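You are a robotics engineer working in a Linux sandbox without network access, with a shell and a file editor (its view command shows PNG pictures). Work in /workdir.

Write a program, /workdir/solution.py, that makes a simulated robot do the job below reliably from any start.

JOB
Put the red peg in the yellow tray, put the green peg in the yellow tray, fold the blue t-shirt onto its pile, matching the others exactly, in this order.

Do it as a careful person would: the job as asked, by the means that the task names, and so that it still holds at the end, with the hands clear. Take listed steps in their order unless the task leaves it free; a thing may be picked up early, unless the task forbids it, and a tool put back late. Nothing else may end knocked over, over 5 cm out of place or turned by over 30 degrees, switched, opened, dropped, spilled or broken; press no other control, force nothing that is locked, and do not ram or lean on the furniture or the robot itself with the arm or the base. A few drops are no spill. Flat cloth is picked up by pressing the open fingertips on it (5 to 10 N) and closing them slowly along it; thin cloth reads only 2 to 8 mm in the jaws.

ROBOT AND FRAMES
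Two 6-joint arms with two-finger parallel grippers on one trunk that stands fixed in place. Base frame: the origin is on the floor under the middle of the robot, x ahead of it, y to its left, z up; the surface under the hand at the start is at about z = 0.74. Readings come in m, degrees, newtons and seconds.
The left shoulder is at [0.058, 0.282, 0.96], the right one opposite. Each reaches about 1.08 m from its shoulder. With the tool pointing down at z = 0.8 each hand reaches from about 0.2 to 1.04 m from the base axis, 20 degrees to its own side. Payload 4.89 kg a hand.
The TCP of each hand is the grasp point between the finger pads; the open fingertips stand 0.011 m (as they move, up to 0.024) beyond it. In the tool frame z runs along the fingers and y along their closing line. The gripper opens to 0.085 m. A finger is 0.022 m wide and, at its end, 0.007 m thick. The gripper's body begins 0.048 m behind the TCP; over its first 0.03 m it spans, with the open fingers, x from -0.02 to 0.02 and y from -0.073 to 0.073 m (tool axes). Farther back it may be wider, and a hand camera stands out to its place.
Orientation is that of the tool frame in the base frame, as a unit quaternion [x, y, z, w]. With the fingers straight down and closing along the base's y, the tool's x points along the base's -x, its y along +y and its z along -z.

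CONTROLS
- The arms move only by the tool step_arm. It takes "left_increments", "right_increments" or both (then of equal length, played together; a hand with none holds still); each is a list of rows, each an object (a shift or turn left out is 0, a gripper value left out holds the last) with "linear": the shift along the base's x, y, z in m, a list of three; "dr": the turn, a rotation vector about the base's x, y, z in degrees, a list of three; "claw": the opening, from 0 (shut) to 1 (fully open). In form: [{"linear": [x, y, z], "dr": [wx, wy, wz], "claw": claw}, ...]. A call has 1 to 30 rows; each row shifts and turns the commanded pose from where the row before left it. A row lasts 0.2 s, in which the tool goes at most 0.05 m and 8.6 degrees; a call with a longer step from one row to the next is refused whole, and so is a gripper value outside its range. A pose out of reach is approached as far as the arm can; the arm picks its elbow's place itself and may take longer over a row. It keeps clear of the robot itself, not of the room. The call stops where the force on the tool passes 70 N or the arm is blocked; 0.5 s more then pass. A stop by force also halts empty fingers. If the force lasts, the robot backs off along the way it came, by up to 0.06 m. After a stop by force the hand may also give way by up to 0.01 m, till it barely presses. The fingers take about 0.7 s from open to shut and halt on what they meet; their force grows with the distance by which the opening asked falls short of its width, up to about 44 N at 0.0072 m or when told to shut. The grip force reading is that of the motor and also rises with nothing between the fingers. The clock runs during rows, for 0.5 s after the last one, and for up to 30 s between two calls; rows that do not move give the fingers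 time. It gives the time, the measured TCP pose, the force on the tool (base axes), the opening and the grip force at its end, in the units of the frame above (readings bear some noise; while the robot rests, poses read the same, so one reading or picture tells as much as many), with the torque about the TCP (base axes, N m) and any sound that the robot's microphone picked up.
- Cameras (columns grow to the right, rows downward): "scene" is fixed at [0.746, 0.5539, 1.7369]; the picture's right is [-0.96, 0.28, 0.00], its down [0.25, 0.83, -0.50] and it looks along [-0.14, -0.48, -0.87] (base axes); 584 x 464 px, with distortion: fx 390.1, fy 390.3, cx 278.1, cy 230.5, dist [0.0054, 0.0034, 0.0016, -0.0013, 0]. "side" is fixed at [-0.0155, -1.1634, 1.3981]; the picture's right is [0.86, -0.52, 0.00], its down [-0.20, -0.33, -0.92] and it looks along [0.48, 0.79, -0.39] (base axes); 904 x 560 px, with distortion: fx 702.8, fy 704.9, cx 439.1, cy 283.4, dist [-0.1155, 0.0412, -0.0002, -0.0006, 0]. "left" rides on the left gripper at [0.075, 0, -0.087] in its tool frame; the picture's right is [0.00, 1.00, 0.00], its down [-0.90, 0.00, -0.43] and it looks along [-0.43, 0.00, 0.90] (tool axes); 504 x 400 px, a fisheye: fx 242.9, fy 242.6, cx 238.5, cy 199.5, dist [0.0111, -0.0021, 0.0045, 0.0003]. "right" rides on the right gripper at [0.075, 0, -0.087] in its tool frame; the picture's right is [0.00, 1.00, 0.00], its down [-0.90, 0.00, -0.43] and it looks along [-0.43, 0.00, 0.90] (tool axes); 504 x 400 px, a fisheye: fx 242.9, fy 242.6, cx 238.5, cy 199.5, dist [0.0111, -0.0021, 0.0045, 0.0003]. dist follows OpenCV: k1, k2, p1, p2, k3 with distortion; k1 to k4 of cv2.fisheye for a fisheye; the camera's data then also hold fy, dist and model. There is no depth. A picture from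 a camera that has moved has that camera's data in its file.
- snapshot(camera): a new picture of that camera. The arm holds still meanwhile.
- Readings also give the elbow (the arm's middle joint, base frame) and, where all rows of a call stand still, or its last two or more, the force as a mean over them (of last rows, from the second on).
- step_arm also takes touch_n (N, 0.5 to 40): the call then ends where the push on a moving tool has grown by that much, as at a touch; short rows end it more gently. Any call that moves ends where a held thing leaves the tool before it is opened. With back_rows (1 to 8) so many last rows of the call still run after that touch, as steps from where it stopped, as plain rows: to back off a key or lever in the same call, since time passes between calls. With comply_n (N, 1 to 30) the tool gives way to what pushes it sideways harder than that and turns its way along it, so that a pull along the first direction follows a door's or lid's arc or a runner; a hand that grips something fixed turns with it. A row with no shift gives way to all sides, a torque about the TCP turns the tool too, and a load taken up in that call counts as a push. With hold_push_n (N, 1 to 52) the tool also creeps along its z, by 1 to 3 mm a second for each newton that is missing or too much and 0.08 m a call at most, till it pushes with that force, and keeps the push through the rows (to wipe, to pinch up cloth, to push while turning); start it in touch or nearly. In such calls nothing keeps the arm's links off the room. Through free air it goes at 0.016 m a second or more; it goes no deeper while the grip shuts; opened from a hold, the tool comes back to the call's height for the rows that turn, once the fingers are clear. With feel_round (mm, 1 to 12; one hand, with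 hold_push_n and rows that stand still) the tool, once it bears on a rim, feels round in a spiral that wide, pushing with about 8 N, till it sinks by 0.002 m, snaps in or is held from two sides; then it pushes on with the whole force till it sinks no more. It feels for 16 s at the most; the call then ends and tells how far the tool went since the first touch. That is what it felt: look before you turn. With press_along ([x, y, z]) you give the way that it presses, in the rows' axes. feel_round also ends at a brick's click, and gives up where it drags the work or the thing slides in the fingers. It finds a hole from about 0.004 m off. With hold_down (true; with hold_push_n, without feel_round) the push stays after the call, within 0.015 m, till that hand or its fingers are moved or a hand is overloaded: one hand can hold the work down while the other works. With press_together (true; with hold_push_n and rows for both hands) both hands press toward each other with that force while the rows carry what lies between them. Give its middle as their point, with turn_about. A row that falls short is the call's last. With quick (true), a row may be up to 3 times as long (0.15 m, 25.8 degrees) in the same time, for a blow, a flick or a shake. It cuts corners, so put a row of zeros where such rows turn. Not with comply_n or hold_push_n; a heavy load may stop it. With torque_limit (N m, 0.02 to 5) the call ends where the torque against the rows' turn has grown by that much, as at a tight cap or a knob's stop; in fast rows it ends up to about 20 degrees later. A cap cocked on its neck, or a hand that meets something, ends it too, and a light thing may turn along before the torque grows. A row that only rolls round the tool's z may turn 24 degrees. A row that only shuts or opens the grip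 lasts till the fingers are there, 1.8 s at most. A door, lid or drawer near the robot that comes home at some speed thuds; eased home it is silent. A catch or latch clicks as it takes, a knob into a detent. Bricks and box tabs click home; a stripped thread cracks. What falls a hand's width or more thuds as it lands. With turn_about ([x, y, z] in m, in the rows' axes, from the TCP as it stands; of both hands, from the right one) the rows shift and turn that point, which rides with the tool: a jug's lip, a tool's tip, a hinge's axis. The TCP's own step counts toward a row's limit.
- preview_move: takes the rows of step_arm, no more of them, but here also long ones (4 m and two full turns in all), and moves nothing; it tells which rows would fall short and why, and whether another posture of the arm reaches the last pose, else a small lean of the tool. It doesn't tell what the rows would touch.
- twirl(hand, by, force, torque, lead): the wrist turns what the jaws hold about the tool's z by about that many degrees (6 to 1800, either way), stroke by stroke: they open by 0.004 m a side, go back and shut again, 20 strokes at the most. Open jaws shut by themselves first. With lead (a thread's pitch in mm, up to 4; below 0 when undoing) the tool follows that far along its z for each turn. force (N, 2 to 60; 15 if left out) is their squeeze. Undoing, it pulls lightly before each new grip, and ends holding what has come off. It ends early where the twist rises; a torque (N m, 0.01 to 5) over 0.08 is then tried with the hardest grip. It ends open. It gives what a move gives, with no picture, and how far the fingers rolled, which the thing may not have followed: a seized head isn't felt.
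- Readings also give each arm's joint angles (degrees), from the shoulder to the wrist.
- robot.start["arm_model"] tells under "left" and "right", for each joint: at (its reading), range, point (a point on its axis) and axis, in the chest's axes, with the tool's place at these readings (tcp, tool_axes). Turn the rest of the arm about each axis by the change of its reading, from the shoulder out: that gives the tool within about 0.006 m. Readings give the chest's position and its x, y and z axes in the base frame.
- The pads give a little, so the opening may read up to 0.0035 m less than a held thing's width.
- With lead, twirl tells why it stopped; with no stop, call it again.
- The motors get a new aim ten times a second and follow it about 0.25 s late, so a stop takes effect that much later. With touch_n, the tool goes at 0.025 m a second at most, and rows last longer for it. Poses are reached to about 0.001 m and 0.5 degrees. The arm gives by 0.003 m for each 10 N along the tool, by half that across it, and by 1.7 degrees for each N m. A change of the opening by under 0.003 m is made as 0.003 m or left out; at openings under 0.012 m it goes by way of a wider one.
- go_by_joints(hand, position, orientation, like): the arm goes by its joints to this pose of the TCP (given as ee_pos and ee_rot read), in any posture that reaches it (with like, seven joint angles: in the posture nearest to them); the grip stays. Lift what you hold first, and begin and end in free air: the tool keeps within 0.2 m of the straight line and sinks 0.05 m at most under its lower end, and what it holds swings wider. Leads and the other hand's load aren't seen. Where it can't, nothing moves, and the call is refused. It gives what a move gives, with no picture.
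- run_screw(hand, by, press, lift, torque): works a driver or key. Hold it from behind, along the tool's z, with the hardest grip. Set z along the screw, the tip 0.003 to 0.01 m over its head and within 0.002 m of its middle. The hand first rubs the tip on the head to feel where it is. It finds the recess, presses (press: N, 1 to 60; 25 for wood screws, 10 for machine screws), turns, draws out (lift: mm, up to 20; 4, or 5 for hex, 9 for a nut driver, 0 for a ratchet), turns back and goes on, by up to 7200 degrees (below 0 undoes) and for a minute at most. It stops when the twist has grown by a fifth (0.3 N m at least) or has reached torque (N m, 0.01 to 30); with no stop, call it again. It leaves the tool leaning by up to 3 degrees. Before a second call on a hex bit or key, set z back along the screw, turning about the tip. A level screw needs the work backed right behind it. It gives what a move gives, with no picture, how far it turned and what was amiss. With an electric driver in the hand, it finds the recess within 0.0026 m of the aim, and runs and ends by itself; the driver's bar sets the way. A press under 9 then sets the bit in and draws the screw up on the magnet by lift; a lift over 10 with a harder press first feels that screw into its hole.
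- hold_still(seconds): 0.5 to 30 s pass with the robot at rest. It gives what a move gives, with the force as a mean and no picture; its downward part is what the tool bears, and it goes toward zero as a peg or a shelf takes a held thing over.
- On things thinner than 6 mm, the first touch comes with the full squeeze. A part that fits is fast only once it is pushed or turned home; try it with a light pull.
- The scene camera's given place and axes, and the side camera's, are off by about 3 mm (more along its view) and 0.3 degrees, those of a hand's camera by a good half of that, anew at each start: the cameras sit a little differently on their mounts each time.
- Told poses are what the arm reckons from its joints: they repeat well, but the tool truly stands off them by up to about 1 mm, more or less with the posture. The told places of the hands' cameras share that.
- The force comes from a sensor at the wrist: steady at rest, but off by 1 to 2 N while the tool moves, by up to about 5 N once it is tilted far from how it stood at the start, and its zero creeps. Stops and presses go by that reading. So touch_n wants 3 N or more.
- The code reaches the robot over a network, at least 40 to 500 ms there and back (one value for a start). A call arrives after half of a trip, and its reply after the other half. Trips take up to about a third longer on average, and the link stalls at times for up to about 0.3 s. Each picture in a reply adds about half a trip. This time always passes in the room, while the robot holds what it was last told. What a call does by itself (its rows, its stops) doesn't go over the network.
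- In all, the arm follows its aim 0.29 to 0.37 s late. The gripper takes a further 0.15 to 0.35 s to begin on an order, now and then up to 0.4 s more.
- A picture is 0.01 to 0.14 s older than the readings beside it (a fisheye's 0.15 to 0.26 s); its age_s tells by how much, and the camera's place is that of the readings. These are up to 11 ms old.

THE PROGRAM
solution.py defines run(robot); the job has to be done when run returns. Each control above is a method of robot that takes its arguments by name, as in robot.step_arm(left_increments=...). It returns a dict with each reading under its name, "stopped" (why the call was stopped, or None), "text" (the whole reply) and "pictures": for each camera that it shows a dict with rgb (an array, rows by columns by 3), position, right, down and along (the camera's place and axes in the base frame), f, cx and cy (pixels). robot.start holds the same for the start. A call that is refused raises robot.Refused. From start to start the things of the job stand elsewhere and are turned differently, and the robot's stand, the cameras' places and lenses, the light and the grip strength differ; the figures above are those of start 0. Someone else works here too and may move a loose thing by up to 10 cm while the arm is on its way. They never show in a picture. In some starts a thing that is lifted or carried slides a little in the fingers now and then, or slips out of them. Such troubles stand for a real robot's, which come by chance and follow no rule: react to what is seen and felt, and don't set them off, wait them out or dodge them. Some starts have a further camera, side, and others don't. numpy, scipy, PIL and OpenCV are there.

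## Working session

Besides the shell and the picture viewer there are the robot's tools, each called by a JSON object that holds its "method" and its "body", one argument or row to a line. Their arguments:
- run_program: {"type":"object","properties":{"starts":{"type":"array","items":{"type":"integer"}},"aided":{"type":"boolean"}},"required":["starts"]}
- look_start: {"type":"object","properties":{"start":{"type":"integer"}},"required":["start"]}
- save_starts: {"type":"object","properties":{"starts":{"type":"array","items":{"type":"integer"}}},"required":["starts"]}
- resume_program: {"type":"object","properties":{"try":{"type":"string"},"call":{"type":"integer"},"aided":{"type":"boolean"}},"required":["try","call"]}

Start 0 reads:
t: 0.0
left_ee_pos: [0.5833, 0.2762, 1.0553]
left_ee_rot: [-0.002, 1.0, -0.003, 0.0]
left_ft_force: [0.0, 0.0, 0.0]
left_wrist_torque: [0.0, 0.0, 0.0]
left_grip_width: 0.0852
left_finger_force: 0.1
left_joint angles: [0.9, 5.8, 0.0, 96.8, 102.6, 89.7, 1.1]
left_elbow: [0.1029, 0.4121, 1.3829]
right_ee_pos: [0.5493, -0.1131, 0.9994]
right_ee_rot: [0.0, 1.0, 0.0, 0.0]
right_ft_force: [0.0, 0.0, 0.0]
right_wrist_torque: [0.0, 0.0, 0.0]
right_grip_width: 0.0852
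right_finger_force: 0.0
right_joint angles: [18.7, 12.6, 0.0, 97.2, 109.9, 90.0, 18.7]
right_elbow: [0.1461, -0.3839, 1.3751]
chest position: [-0.0001, -0.0001, 0.9601]
chest axes: [[1.0, 0.0, 0.0], [0.0, 1.0, 0.0], [0.0, 0.0, 1.0]]
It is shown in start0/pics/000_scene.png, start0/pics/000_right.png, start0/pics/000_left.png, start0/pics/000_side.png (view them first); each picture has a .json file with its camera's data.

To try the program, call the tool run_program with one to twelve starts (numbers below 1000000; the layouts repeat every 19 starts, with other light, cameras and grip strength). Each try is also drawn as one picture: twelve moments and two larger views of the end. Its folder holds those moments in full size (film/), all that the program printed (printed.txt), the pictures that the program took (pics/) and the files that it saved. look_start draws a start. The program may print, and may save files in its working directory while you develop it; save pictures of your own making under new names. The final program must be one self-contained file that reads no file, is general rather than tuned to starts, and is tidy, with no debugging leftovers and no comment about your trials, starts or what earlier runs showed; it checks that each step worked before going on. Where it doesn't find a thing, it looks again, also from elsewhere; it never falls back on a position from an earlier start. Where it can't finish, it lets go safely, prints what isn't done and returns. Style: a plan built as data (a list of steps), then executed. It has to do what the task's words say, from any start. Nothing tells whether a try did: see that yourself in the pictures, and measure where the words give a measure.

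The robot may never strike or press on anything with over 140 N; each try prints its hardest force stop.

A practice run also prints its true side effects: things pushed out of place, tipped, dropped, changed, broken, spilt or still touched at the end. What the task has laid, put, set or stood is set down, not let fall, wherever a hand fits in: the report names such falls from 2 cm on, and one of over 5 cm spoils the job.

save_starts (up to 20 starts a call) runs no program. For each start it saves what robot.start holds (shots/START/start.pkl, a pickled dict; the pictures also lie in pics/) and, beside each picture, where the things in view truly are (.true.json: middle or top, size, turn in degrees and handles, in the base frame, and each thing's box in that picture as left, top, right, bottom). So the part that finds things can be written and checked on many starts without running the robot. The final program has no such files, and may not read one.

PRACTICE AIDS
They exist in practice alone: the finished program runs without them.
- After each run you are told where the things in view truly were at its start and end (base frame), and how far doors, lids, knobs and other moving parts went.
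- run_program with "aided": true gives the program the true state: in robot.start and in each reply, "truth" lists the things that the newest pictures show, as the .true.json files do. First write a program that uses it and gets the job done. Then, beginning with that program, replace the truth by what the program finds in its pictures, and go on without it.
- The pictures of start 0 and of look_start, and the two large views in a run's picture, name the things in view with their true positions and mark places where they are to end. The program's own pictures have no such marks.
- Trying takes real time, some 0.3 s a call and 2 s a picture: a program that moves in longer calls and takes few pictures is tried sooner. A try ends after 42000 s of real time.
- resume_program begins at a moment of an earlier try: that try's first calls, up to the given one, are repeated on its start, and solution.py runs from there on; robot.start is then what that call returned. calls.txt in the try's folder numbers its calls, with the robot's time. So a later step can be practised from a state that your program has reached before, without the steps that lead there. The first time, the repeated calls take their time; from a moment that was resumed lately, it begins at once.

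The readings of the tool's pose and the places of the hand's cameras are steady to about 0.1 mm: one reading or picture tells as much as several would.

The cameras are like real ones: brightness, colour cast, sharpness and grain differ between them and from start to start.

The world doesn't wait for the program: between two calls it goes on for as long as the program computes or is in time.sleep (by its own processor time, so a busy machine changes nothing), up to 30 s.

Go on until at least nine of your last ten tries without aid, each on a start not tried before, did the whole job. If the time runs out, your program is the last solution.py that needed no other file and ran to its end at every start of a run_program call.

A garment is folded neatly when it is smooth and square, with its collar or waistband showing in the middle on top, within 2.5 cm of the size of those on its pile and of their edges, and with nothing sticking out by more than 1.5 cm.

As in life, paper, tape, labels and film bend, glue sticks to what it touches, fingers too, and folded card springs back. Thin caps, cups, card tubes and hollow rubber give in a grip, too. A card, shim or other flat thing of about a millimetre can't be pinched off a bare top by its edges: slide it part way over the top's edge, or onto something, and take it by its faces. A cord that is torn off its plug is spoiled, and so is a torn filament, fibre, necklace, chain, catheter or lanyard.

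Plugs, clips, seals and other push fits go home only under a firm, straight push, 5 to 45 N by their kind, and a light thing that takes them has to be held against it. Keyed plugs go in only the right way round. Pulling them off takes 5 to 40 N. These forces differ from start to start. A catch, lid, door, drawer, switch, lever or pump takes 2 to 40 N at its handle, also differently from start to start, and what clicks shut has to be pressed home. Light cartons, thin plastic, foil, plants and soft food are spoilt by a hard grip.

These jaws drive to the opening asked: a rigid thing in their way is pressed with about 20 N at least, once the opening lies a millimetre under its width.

```bash
cd /workdir; ls -laR . | head -50; cat start0/pics/*.json; python3 -c "import cv2, scipy, numpy; print(cv2.__version__, scipy.__version__, numpy.__version__)"; nproc; free -g
```

```text
.:
total 16
drwxr-xr-x  4 agent agent 4096 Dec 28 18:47 .
drwxr-xr-x 22 root  root  4096 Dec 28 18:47 ..
drwxr-xr-x  2 agent agent 4096 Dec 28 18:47 pics
drwxr-xr-x  3 agent agent 4096 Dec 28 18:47 start0

./pics:
total 8
drwxr-xr-x 2 agent agent 4096 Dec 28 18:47 .
drwxr-xr-x 4 agent agent 4096 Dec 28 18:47 ..

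./start0:
total 12
drwxr-xr-x 3 agent agent 4096 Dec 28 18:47 .
drwxr-xr-x 4 agent agent 4096 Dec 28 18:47 ..
drwxr-xr-x 2 agent agent 4096 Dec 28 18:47 pics

./start0/pics:
total 1636
drwxr-xr-x 2 agent agent   4096 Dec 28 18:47 .
drwxr-xr-x 3 agent agent   4096 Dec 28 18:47 ..
-rw-r--r-- 1 agent agent    273 Jan  1  1970 000_left.json
-rw-r--r-- 1 agent agent 292151 Jan  1  1970 000_left.png
-rw-r--r-- 1 agent agent    271 Jan  1  1970 000_right.json
-rw-r--r-- 1 agent agent 279931 Jan  1  1970 000_right.png
-rw-r--r-- 1 agent agent    274 Jan  1  1970 000_scene.json
-rw-r--r-- 1 agent agent 419863 Jan  1  1970 000_scene.png
-rw-r--r-- 1 agent agent    279 Jan  1  1970 000_side.json
-rw-r--r-- 1 agent agent 649099 Jan  1  1970 000_side.png
{"position": [0.5088, 0.2763, 1.1433], "right": [-0.0032, 1.0, -0.0046], "down": [0.9021, 0.0049, 0.4315], "along": [0.4315, -0.0028, -0.9021], "f": 242.9, "cx": 238.5, "cy": 199.5, "fy": 242.6, "dist": [0.0111, -0.0021, 0.0045, 0.0003], "model": "fisheye", "age_s": 0.238}{"position": [0.4739, -0.1141, 1.0859], "right": [-0.0007, 1.0, -0.0001], "down": [0.9018, 0.0007, 0.432], "along": [0.432, 0.0002, -0.9018], "f": 242.9, "cx": 238.5, "cy": 199.5, "fy": 242.6, "dist": [0.0111, -0.0021, 0.0045, 0.0003], "model": "fisheye", "age_s": 0.172}{"position": [0.746, 0.5539, 1.7369], "right": [-0.9587, 0.2845, 0.0], "down": [0.2471, 0.8327, -0.4956], "along": [-0.141, -0.4751, -0.8686], "f": 390.1, "cx": 278.1, "cy": 230.5, "fy": 390.3, "dist": [0.0054, 0.0034, 0.0016, -0.0013, 0], "model": "radial", "age_s": 0.043}{"position": [-0.0155, -1.1634, 1.3981], "right": [0.8555, -0.5177, 0.0], "down": [-0.2005, -0.3312, -0.922], "along": [0.4773, 0.7888, -0.3872], "f": 702.8, "cx": 439.1, "cy": 283.4, "fy": 704.9, "dist": [-0.1155, 0.0412, -0.0002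, -0.0006, 0], "model": "radial", "age_s": 0.053}4.12.0 1.16.1 2.3.5
2
               total        used        free      shared  buff/cache   available
Mem:               3           0           3           0           0           3
Swap:              0           0           0
```

View /workdir/start0/pics/000_scene.png

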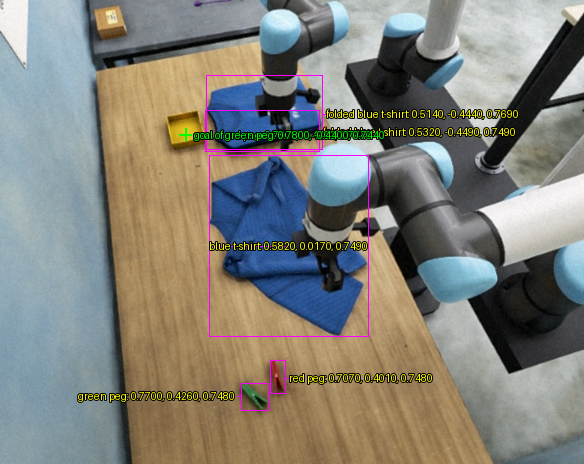

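View /workdir/start0/pics/000_side.png

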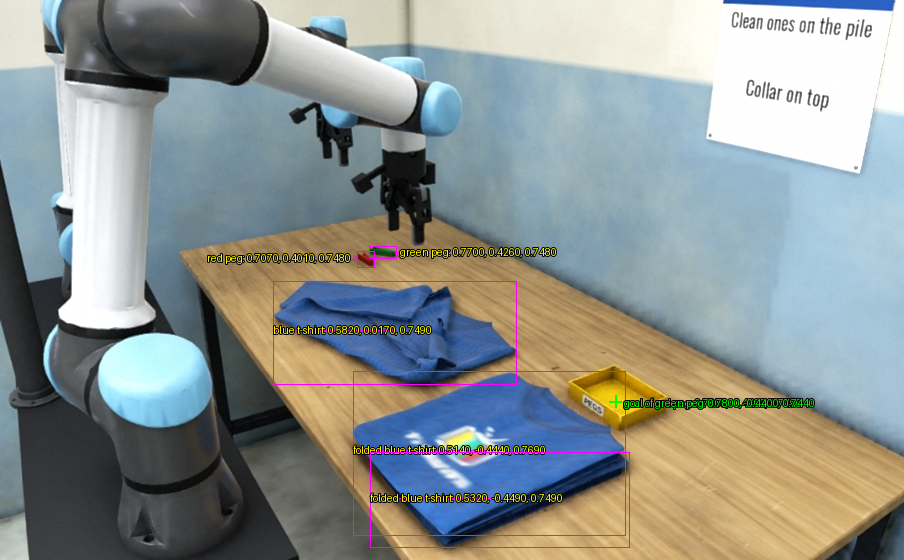

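View /workdir/start0/pics/000_left.png

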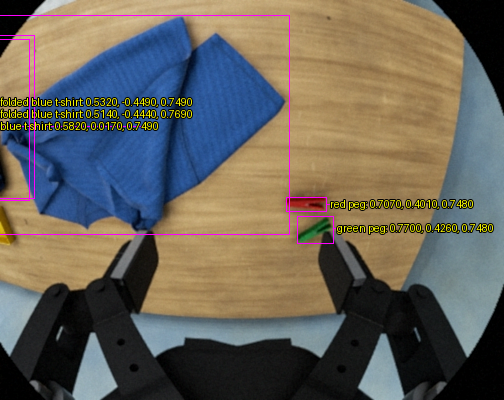

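View /workdir/start0/pics/000_right.png

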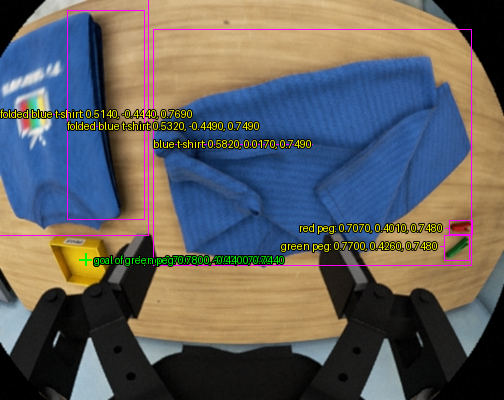

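{"method": "save_starts", "body": {
  "starts": [0,1,2,3,4,5,6,7,8,9,10,11,12,13,14,15,16,17,18]
}}

```text
shots/0: start.pkl, pics/000_scene.true.json, pics/000_right.true.json, pics/000_left.true.json, pics/000_side.true.json
shots/1: start.pkl, pics/000_scene.true.json, pics/000_right.true.json, pics/000_left.true.json, pics/000_side.true.json
shots/2: start.pkl, pics/000_scene.true.json, pics/000_right.true.json, pics/000_left.true.json, pics/000_side.true.json
shots/3: start.pkl, pics/000_scene.true.json, pics/000_right.true.json, pics/000_left.true.json, pics/000_side.true.json
shots/4: start.pkl, pics/000_scene.true.json, pics/000_right.true.json, pics/000_left.true.json, pics/000_side.true.json
shots/5: start.pkl, pics/000_scene.true.json, pics/000_right.true.json, pics/000_left.true.json, pics/000_side.true.json
shots/6: start.pkl, pics/000_scene.true.json, pics/000_right.true.json, pics/000_left.true.json, pics/000_side.true.json
shots/7: start.pkl, pics/000_scene.true.json, pics/000_right.true.json, pics/000_left.true.json, pics/000_side.true.json
shots/8: start.pkl, pics/000_scene.true.json, pics/000_right.true.json, pics/000_left.true.json, pics/000_side.true.json
shots/9: start.pkl, pics/000_scene.true.json, pics/000_right.true.json, pics/000_left.true.json, pics/000_side.true.json
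shots/10: start.pkl, pics/000_scene.true.json, pics/000_right.true.json, pics/000_left.true.json, pics/000_side.true.json
shots/11: start.pkl, pics/000_scene.true.json, pics/000_right.true.json, pics/000_left.true.json, pics/000_side.true.json
shots/12: start.pkl, pics/000_scene.true.json, pics/000_right.true.json, pics/000_left.true.json, pics/000_side.true.json
shots/13: start.pkl, pics/000_scene.true.json, pics/000_right.true.json, pics/000_left.true.json, pics/000_side.true.json
shots/14: start.pkl, pics/000_scene.true.json, pics/000_right.true.json, pics/000_left.true.json, pics/000_side.true.json
shots/15: start.pkl, pics/000_scene.true.json, pics/000_right.true.json, pics/000_left.true.json, pics/000_side.true.json
shots/16: start.pkl, pics/000_scene.true.json, pics/000_right.true.json, pics/000_left.true.json, pics/000_side.true.json
shots/17: start.pkl, pics/000_scene.true.json, pics/000_right.true.json, pics/000_left.true.json, pics/000_side.true.json
shots/18: start.pkl, pics/000_scene.true.json, pics/000_right.true.json, pics/000_left.true.json, pics/000_side.true.json
```

```bash
cd /workdir; ls shots/0 shots/0/pics shots/1/pics; cat shots/0/pics/000_scene.true.json; echo; python3 -c "
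import pickle
d=pickle.load(open('shots/0/start.pkl','rb'))
for k,v in d.items():
    if k=='pictures':
        for c,p in v.items(): print(c,{a:(b if a!='rgb' else b.shape) for a,b in p.items()})
    else: print(k,v)
"; pip list 2>/dev/null; which gcc g++ cc clang
```

```text
shots/0:
pics
start.pkl

shots/0/pics:
000_left.json
000_left.png
000_left.true.json
000_right.json
000_right.png
000_right.true.json
000_scene.json
000_scene.png
000_scene.true.json
000_side.json
000_side.png
000_side.true.json

shots/1/pics:
000_left.json
000_left.png
000_left.true.json
000_right.json
000_right.png
000_right.true.json
000_scene.json
000_scene.png
000_scene.true.json
000_side.json
000_side.png
000_side.true.json
{"time_s": 0.0, "things": [{"name": "red peg", "centre": [0.707, 0.401, 0.748], "size": [0.074, 0.021, 0.016], "yaw": 88.0, "tilt": 0, "foot_top_z": [0.74, 0.756], "box": [270, 360, 285, 393]}, {"name": "peg tray", "top": [0.78, -0.44, 0.744], "size": [0.12, 0.1], "yaw": -90.0}, {"name": "green peg", "centre": [0.77, 0.426, 0.748], "size": [0.074, 0.021, 0.016], "yaw": 123.0, "tilt": 0, "foot_top_z": [0.74, 0.756], "box": [241, 383, 268, 410]}, {"name": "blue t-shirt", "centre": [0.582, 0.017, 0.749], "corners": [[0.539, 0.346, 0.741], [0.384, 0.19, 0.751], [0.52, -0.224, 0.771], [0.74, -0.204, 0.75]], "top_z": 0.796, "own_corners": [[0.611, -0.001, 0.767], [0.553, 0.109, 0.75], [0.649, -0.08, 0.771], [0.55, 0.338, 0.741]], "lies_open": 0.43, "neck": [0.744, 0.006, 0.742], "box": [209, 155, 368, 336]}, {"name": "folded blue t-shirt", "centre": [0.514, -0.444, 0.769], "size": [0.286, 0.372, 0.02], "yaw": -88.0, "tilt": 0, "foot_top_z": [0.76, 0.779], "box": [206, 75, 322, 149]}, {"name": "folded blue t-shirt", "centre": [0.532, -0.449, 0.749], "size": [0.286, 0.372, 0.02],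 "yaw": -91.0, "tilt": 0, "foot_top_z": [0.736, 0.762], "box": [205, 110, 319, 151]}]}
stopped None
text t: 0.0
left_ee_pos: [0.5833, 0.2762, 1.0553]
left_ee_rot: [-0.002, 1.0, -0.003, 0.0]
left_ft_force: [0.0, 0.0, 0.0]
left_wrist_torque: [0.0, 0.0, 0.0]
left_grip_width: 0.0852
left_finger_force: 0.1
left_joint angles: [0.9, 5.8, 0.0, 96.8, 102.6, 89.7, 1.1]
left_elbow: [0.1029, 0.4121, 1.3829]
right_ee_pos: [0.5493, -0.1131, 0.9994]
right_ee_rot: [0.0, 1.0, 0.0, 0.0]
right_ft_force: [0.0, 0.0, 0.0]
right_wrist_torque: [0.0, 0.0, 0.0]
right_grip_width: 0.0852
right_finger_force: 0.0
right_joint angles: [18.7, 12.6, 0.0, 97.2, 109.9, 90.0, 18.7]
right_elbow: [0.1461, -0.3839, 1.3751]
chest position: [-0.0001, -0.0001, 0.9601]
chest axes: [[1.0, 0.0, 0.0], [0.0, 1.0, 0.0], [0.0, 0.0, 1.0]]
t 0.0
left_ee_pos [0.5833, 0.2762, 1.0553]
left_ee_rot [-0.002, 1.0, -0.003, 0.0]
left_ft_force [0.0, 0.0, 0.0]
left_wrist_torque [0.0, 0.0, 0.0]
left_grip_width 0.0852
left_finger_force 0.1
left_joint angles [0.9, 5.8, 0.0, 96.8, 102.6, 89.7, 1.1]
left_elbow [0.1029, 0.4121, 1.3829]
right_ee_pos [0.5493, -0.1131, 0.9994]
right_ee_rot [0.0, 1.0, 0.0, 0.0]
right_ft_force [0.0, 0.0, 0.0]
right_wrist_torque [0.0, 0.0, 0.0]
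right_grip_width 0.0852
right_finger_force 0.0
right_joint angles [18.7, 12.6, 0.0, 97.2, 109.9, 90.0, 18.7]
right_elbow [0.1461, -0.3839, 1.3751]
chest position [-0.0001, -0.0001, 0.9601]
chest axes [[1.0, 0.0, 0.0], [0.0, 1.0, 0.0], [0.0, 0.0, 1.0]]
scene {'position': array([0.746 , 0.5539, 1.7369]), 'right': array([-0.9587,  0.2845,  0.    ]), 'down': array([ 0.2471,  0.8327, -0.4956]), 'along': array([-0.141 , -0.4751, -0.8686]), 'f': 390.1, 'cx': 278.1, 'cy': 230.5, 'fy': 390.3, 'dist': array([ 0.0054,  0.0034,  0.0016, -0.0013,  0.    ]), 'model': 'radial', 'age_s': 0.043, 'rgb': (464, 584, 3)}
right {'position': array([ 0.4739, -0.1141,  1.0859]), 'right': array([-7.e-04,  1.e+00, -1.e-04]), 'down': array([9.018e-01, 7.000e-04, 4.320e-01]), 'along': array([ 4.320e-01,  2.000e-04, -9.018e-01]), 'f': 242.9, 'cx': 238.5, 'cy': 199.5, 'fy': 242.6, 'dist': array([ 0.0111, -0.0021,  0.0045,  0.0003]), 'model': 'fisheye', 'age_s': 0.172, 'rgb': (400, 504, 3)}
left {'position': array([0.5088, 0.2763, 1.1433]), 'right': array([-0.0032,  1.    , -0.0046]), 'down': array([0.9021, 0.0049, 0.4315]), 'along': array([ 0.4315, -0.0028, -0.9021]), 'f': 242.9, 'cx': 238.5, 'cy': 199.5, 'fy': 242.6, 'dist': array([ 0.0111, -0.0021,  0.0045,  0.0003]), 'model': 'fisheye', 'age_s': 0.238, 'rgb': (400, 504, 3)}
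side {'position': array([-0.0155, -1.1634,  1.3981]), 'right': array([ 0.8555, -0.5177,  0.    ]), 'down': array([-0.2005, -0.3312, -0.922 ]), 'along': array([ 0.4773,  0.7888, -0.3872]), 'f': 702.8, 'cx': 439.1, 'cy': 283.4, 'fy': 704.9, 'dist': array([-0.1155,  0.0412, -0.0002, -0.0006,  0.    ]), 'model': 'radial', 'age_s': 0.053, 'rgb': (560, 904, 3)}
arm_model {'left': {'at': [0.94, 5.81, 0.0, 96.78, 102.6, 89.73, 1.12], 'range': [[-170.0, 170.0], [-95.0, 112.0], [0.0, 0.0], [2.0, 164.0], [-66.0, 273.0], [-170.0, 170.0], [-175.0, 175.0]], 'point': [[0.06, 0.42, 0.0], [0.0577, 0.282, 0.0], [0.0577, 0.282, 0.0], [0.1029, 0.4123, 0.4228], [0.4854, 0.406, 0.3374], [0.4834, 0.279, 0.3374], [0.5833, 0.2769, 0.2374]], 'axis': [[0.0, 0.0, -1.0], [0.0164, 0.9999, 0.0], [0.0, 0.0, 0.0], [0.0164, 0.9999, 0.0], [-0.0164, -0.9999, 0.0], [0.9999, -0.0164, 0.0001], [0.0, 0.0047, 1.0]], 'slides': [False, False, False, False, False, False, False], 'tcp': [0.5833, 0.2763, 0.0953], 'tool_axes': [[-1.0, -0.0032, 0.0], [-0.0032, 1.0, -0.0047], [0.0, -0.0047, -1.0]]}, 'right': {'at': [18.7, 12.65, 0.0, 97.23, 109.91, 90.01, 18.66], 'range': [[-170.0, 170.0], [-95.0, 112.0], [0.0, 0.0], [2.0, 164.0], [-66.0, 273.0], [-170.0, 170.0], [-175.0, 175.0]], 'point': [[0.06, -0.42, 0.0], [0.0158, -0.2893, 0.0], [0.0158, -0.2893, 0.0], [0.1459, -0.3835, 0.4147], [0.4951, -0.2653, 0.2814], [0.4544, -0.145, 0.2814], [0.5491, -0.113, 0.1814]], 'axis': [[0.0, 0.0, 1.0], [-0.3206, 0.9472, 0.0], [0.0, 0.0, 0.0], [-0.3206, 0.9472, 0.0], [0.3206, -0.9472, 0.0], [-0.9472, -0.3206, -0.0005], [0.0006, -0.0001, -1.0]], 'slides': [False, False, False, False, False, False, False], 'tcp': [0.5492, -0.113, 0.0394], 'tool_axes': [[-1.0, -0.0007, -0.0006], [-0.0007, 1.0, -0.0001], [0.0006, -0.0001, -1.0]]}}which: no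 gcc in (/usr/local/sbin:/usr/local/bin:/usr/sbin:/usr/bin:/sbin:/bin)
which: no g++ in (/usr/local/sbin:/usr/local/bin:/usr/sbin:/usr/bin:/sbin:/bin)
which: no cc in (/usr/local/sbin:/usr/local/bin:/usr/sbin:/usr/bin:/sbin:/bin)
which: no clang in (/usr/local/sbin:/usr/local/bin:/usr/sbin:/usr/bin:/sbin:/bin)
```

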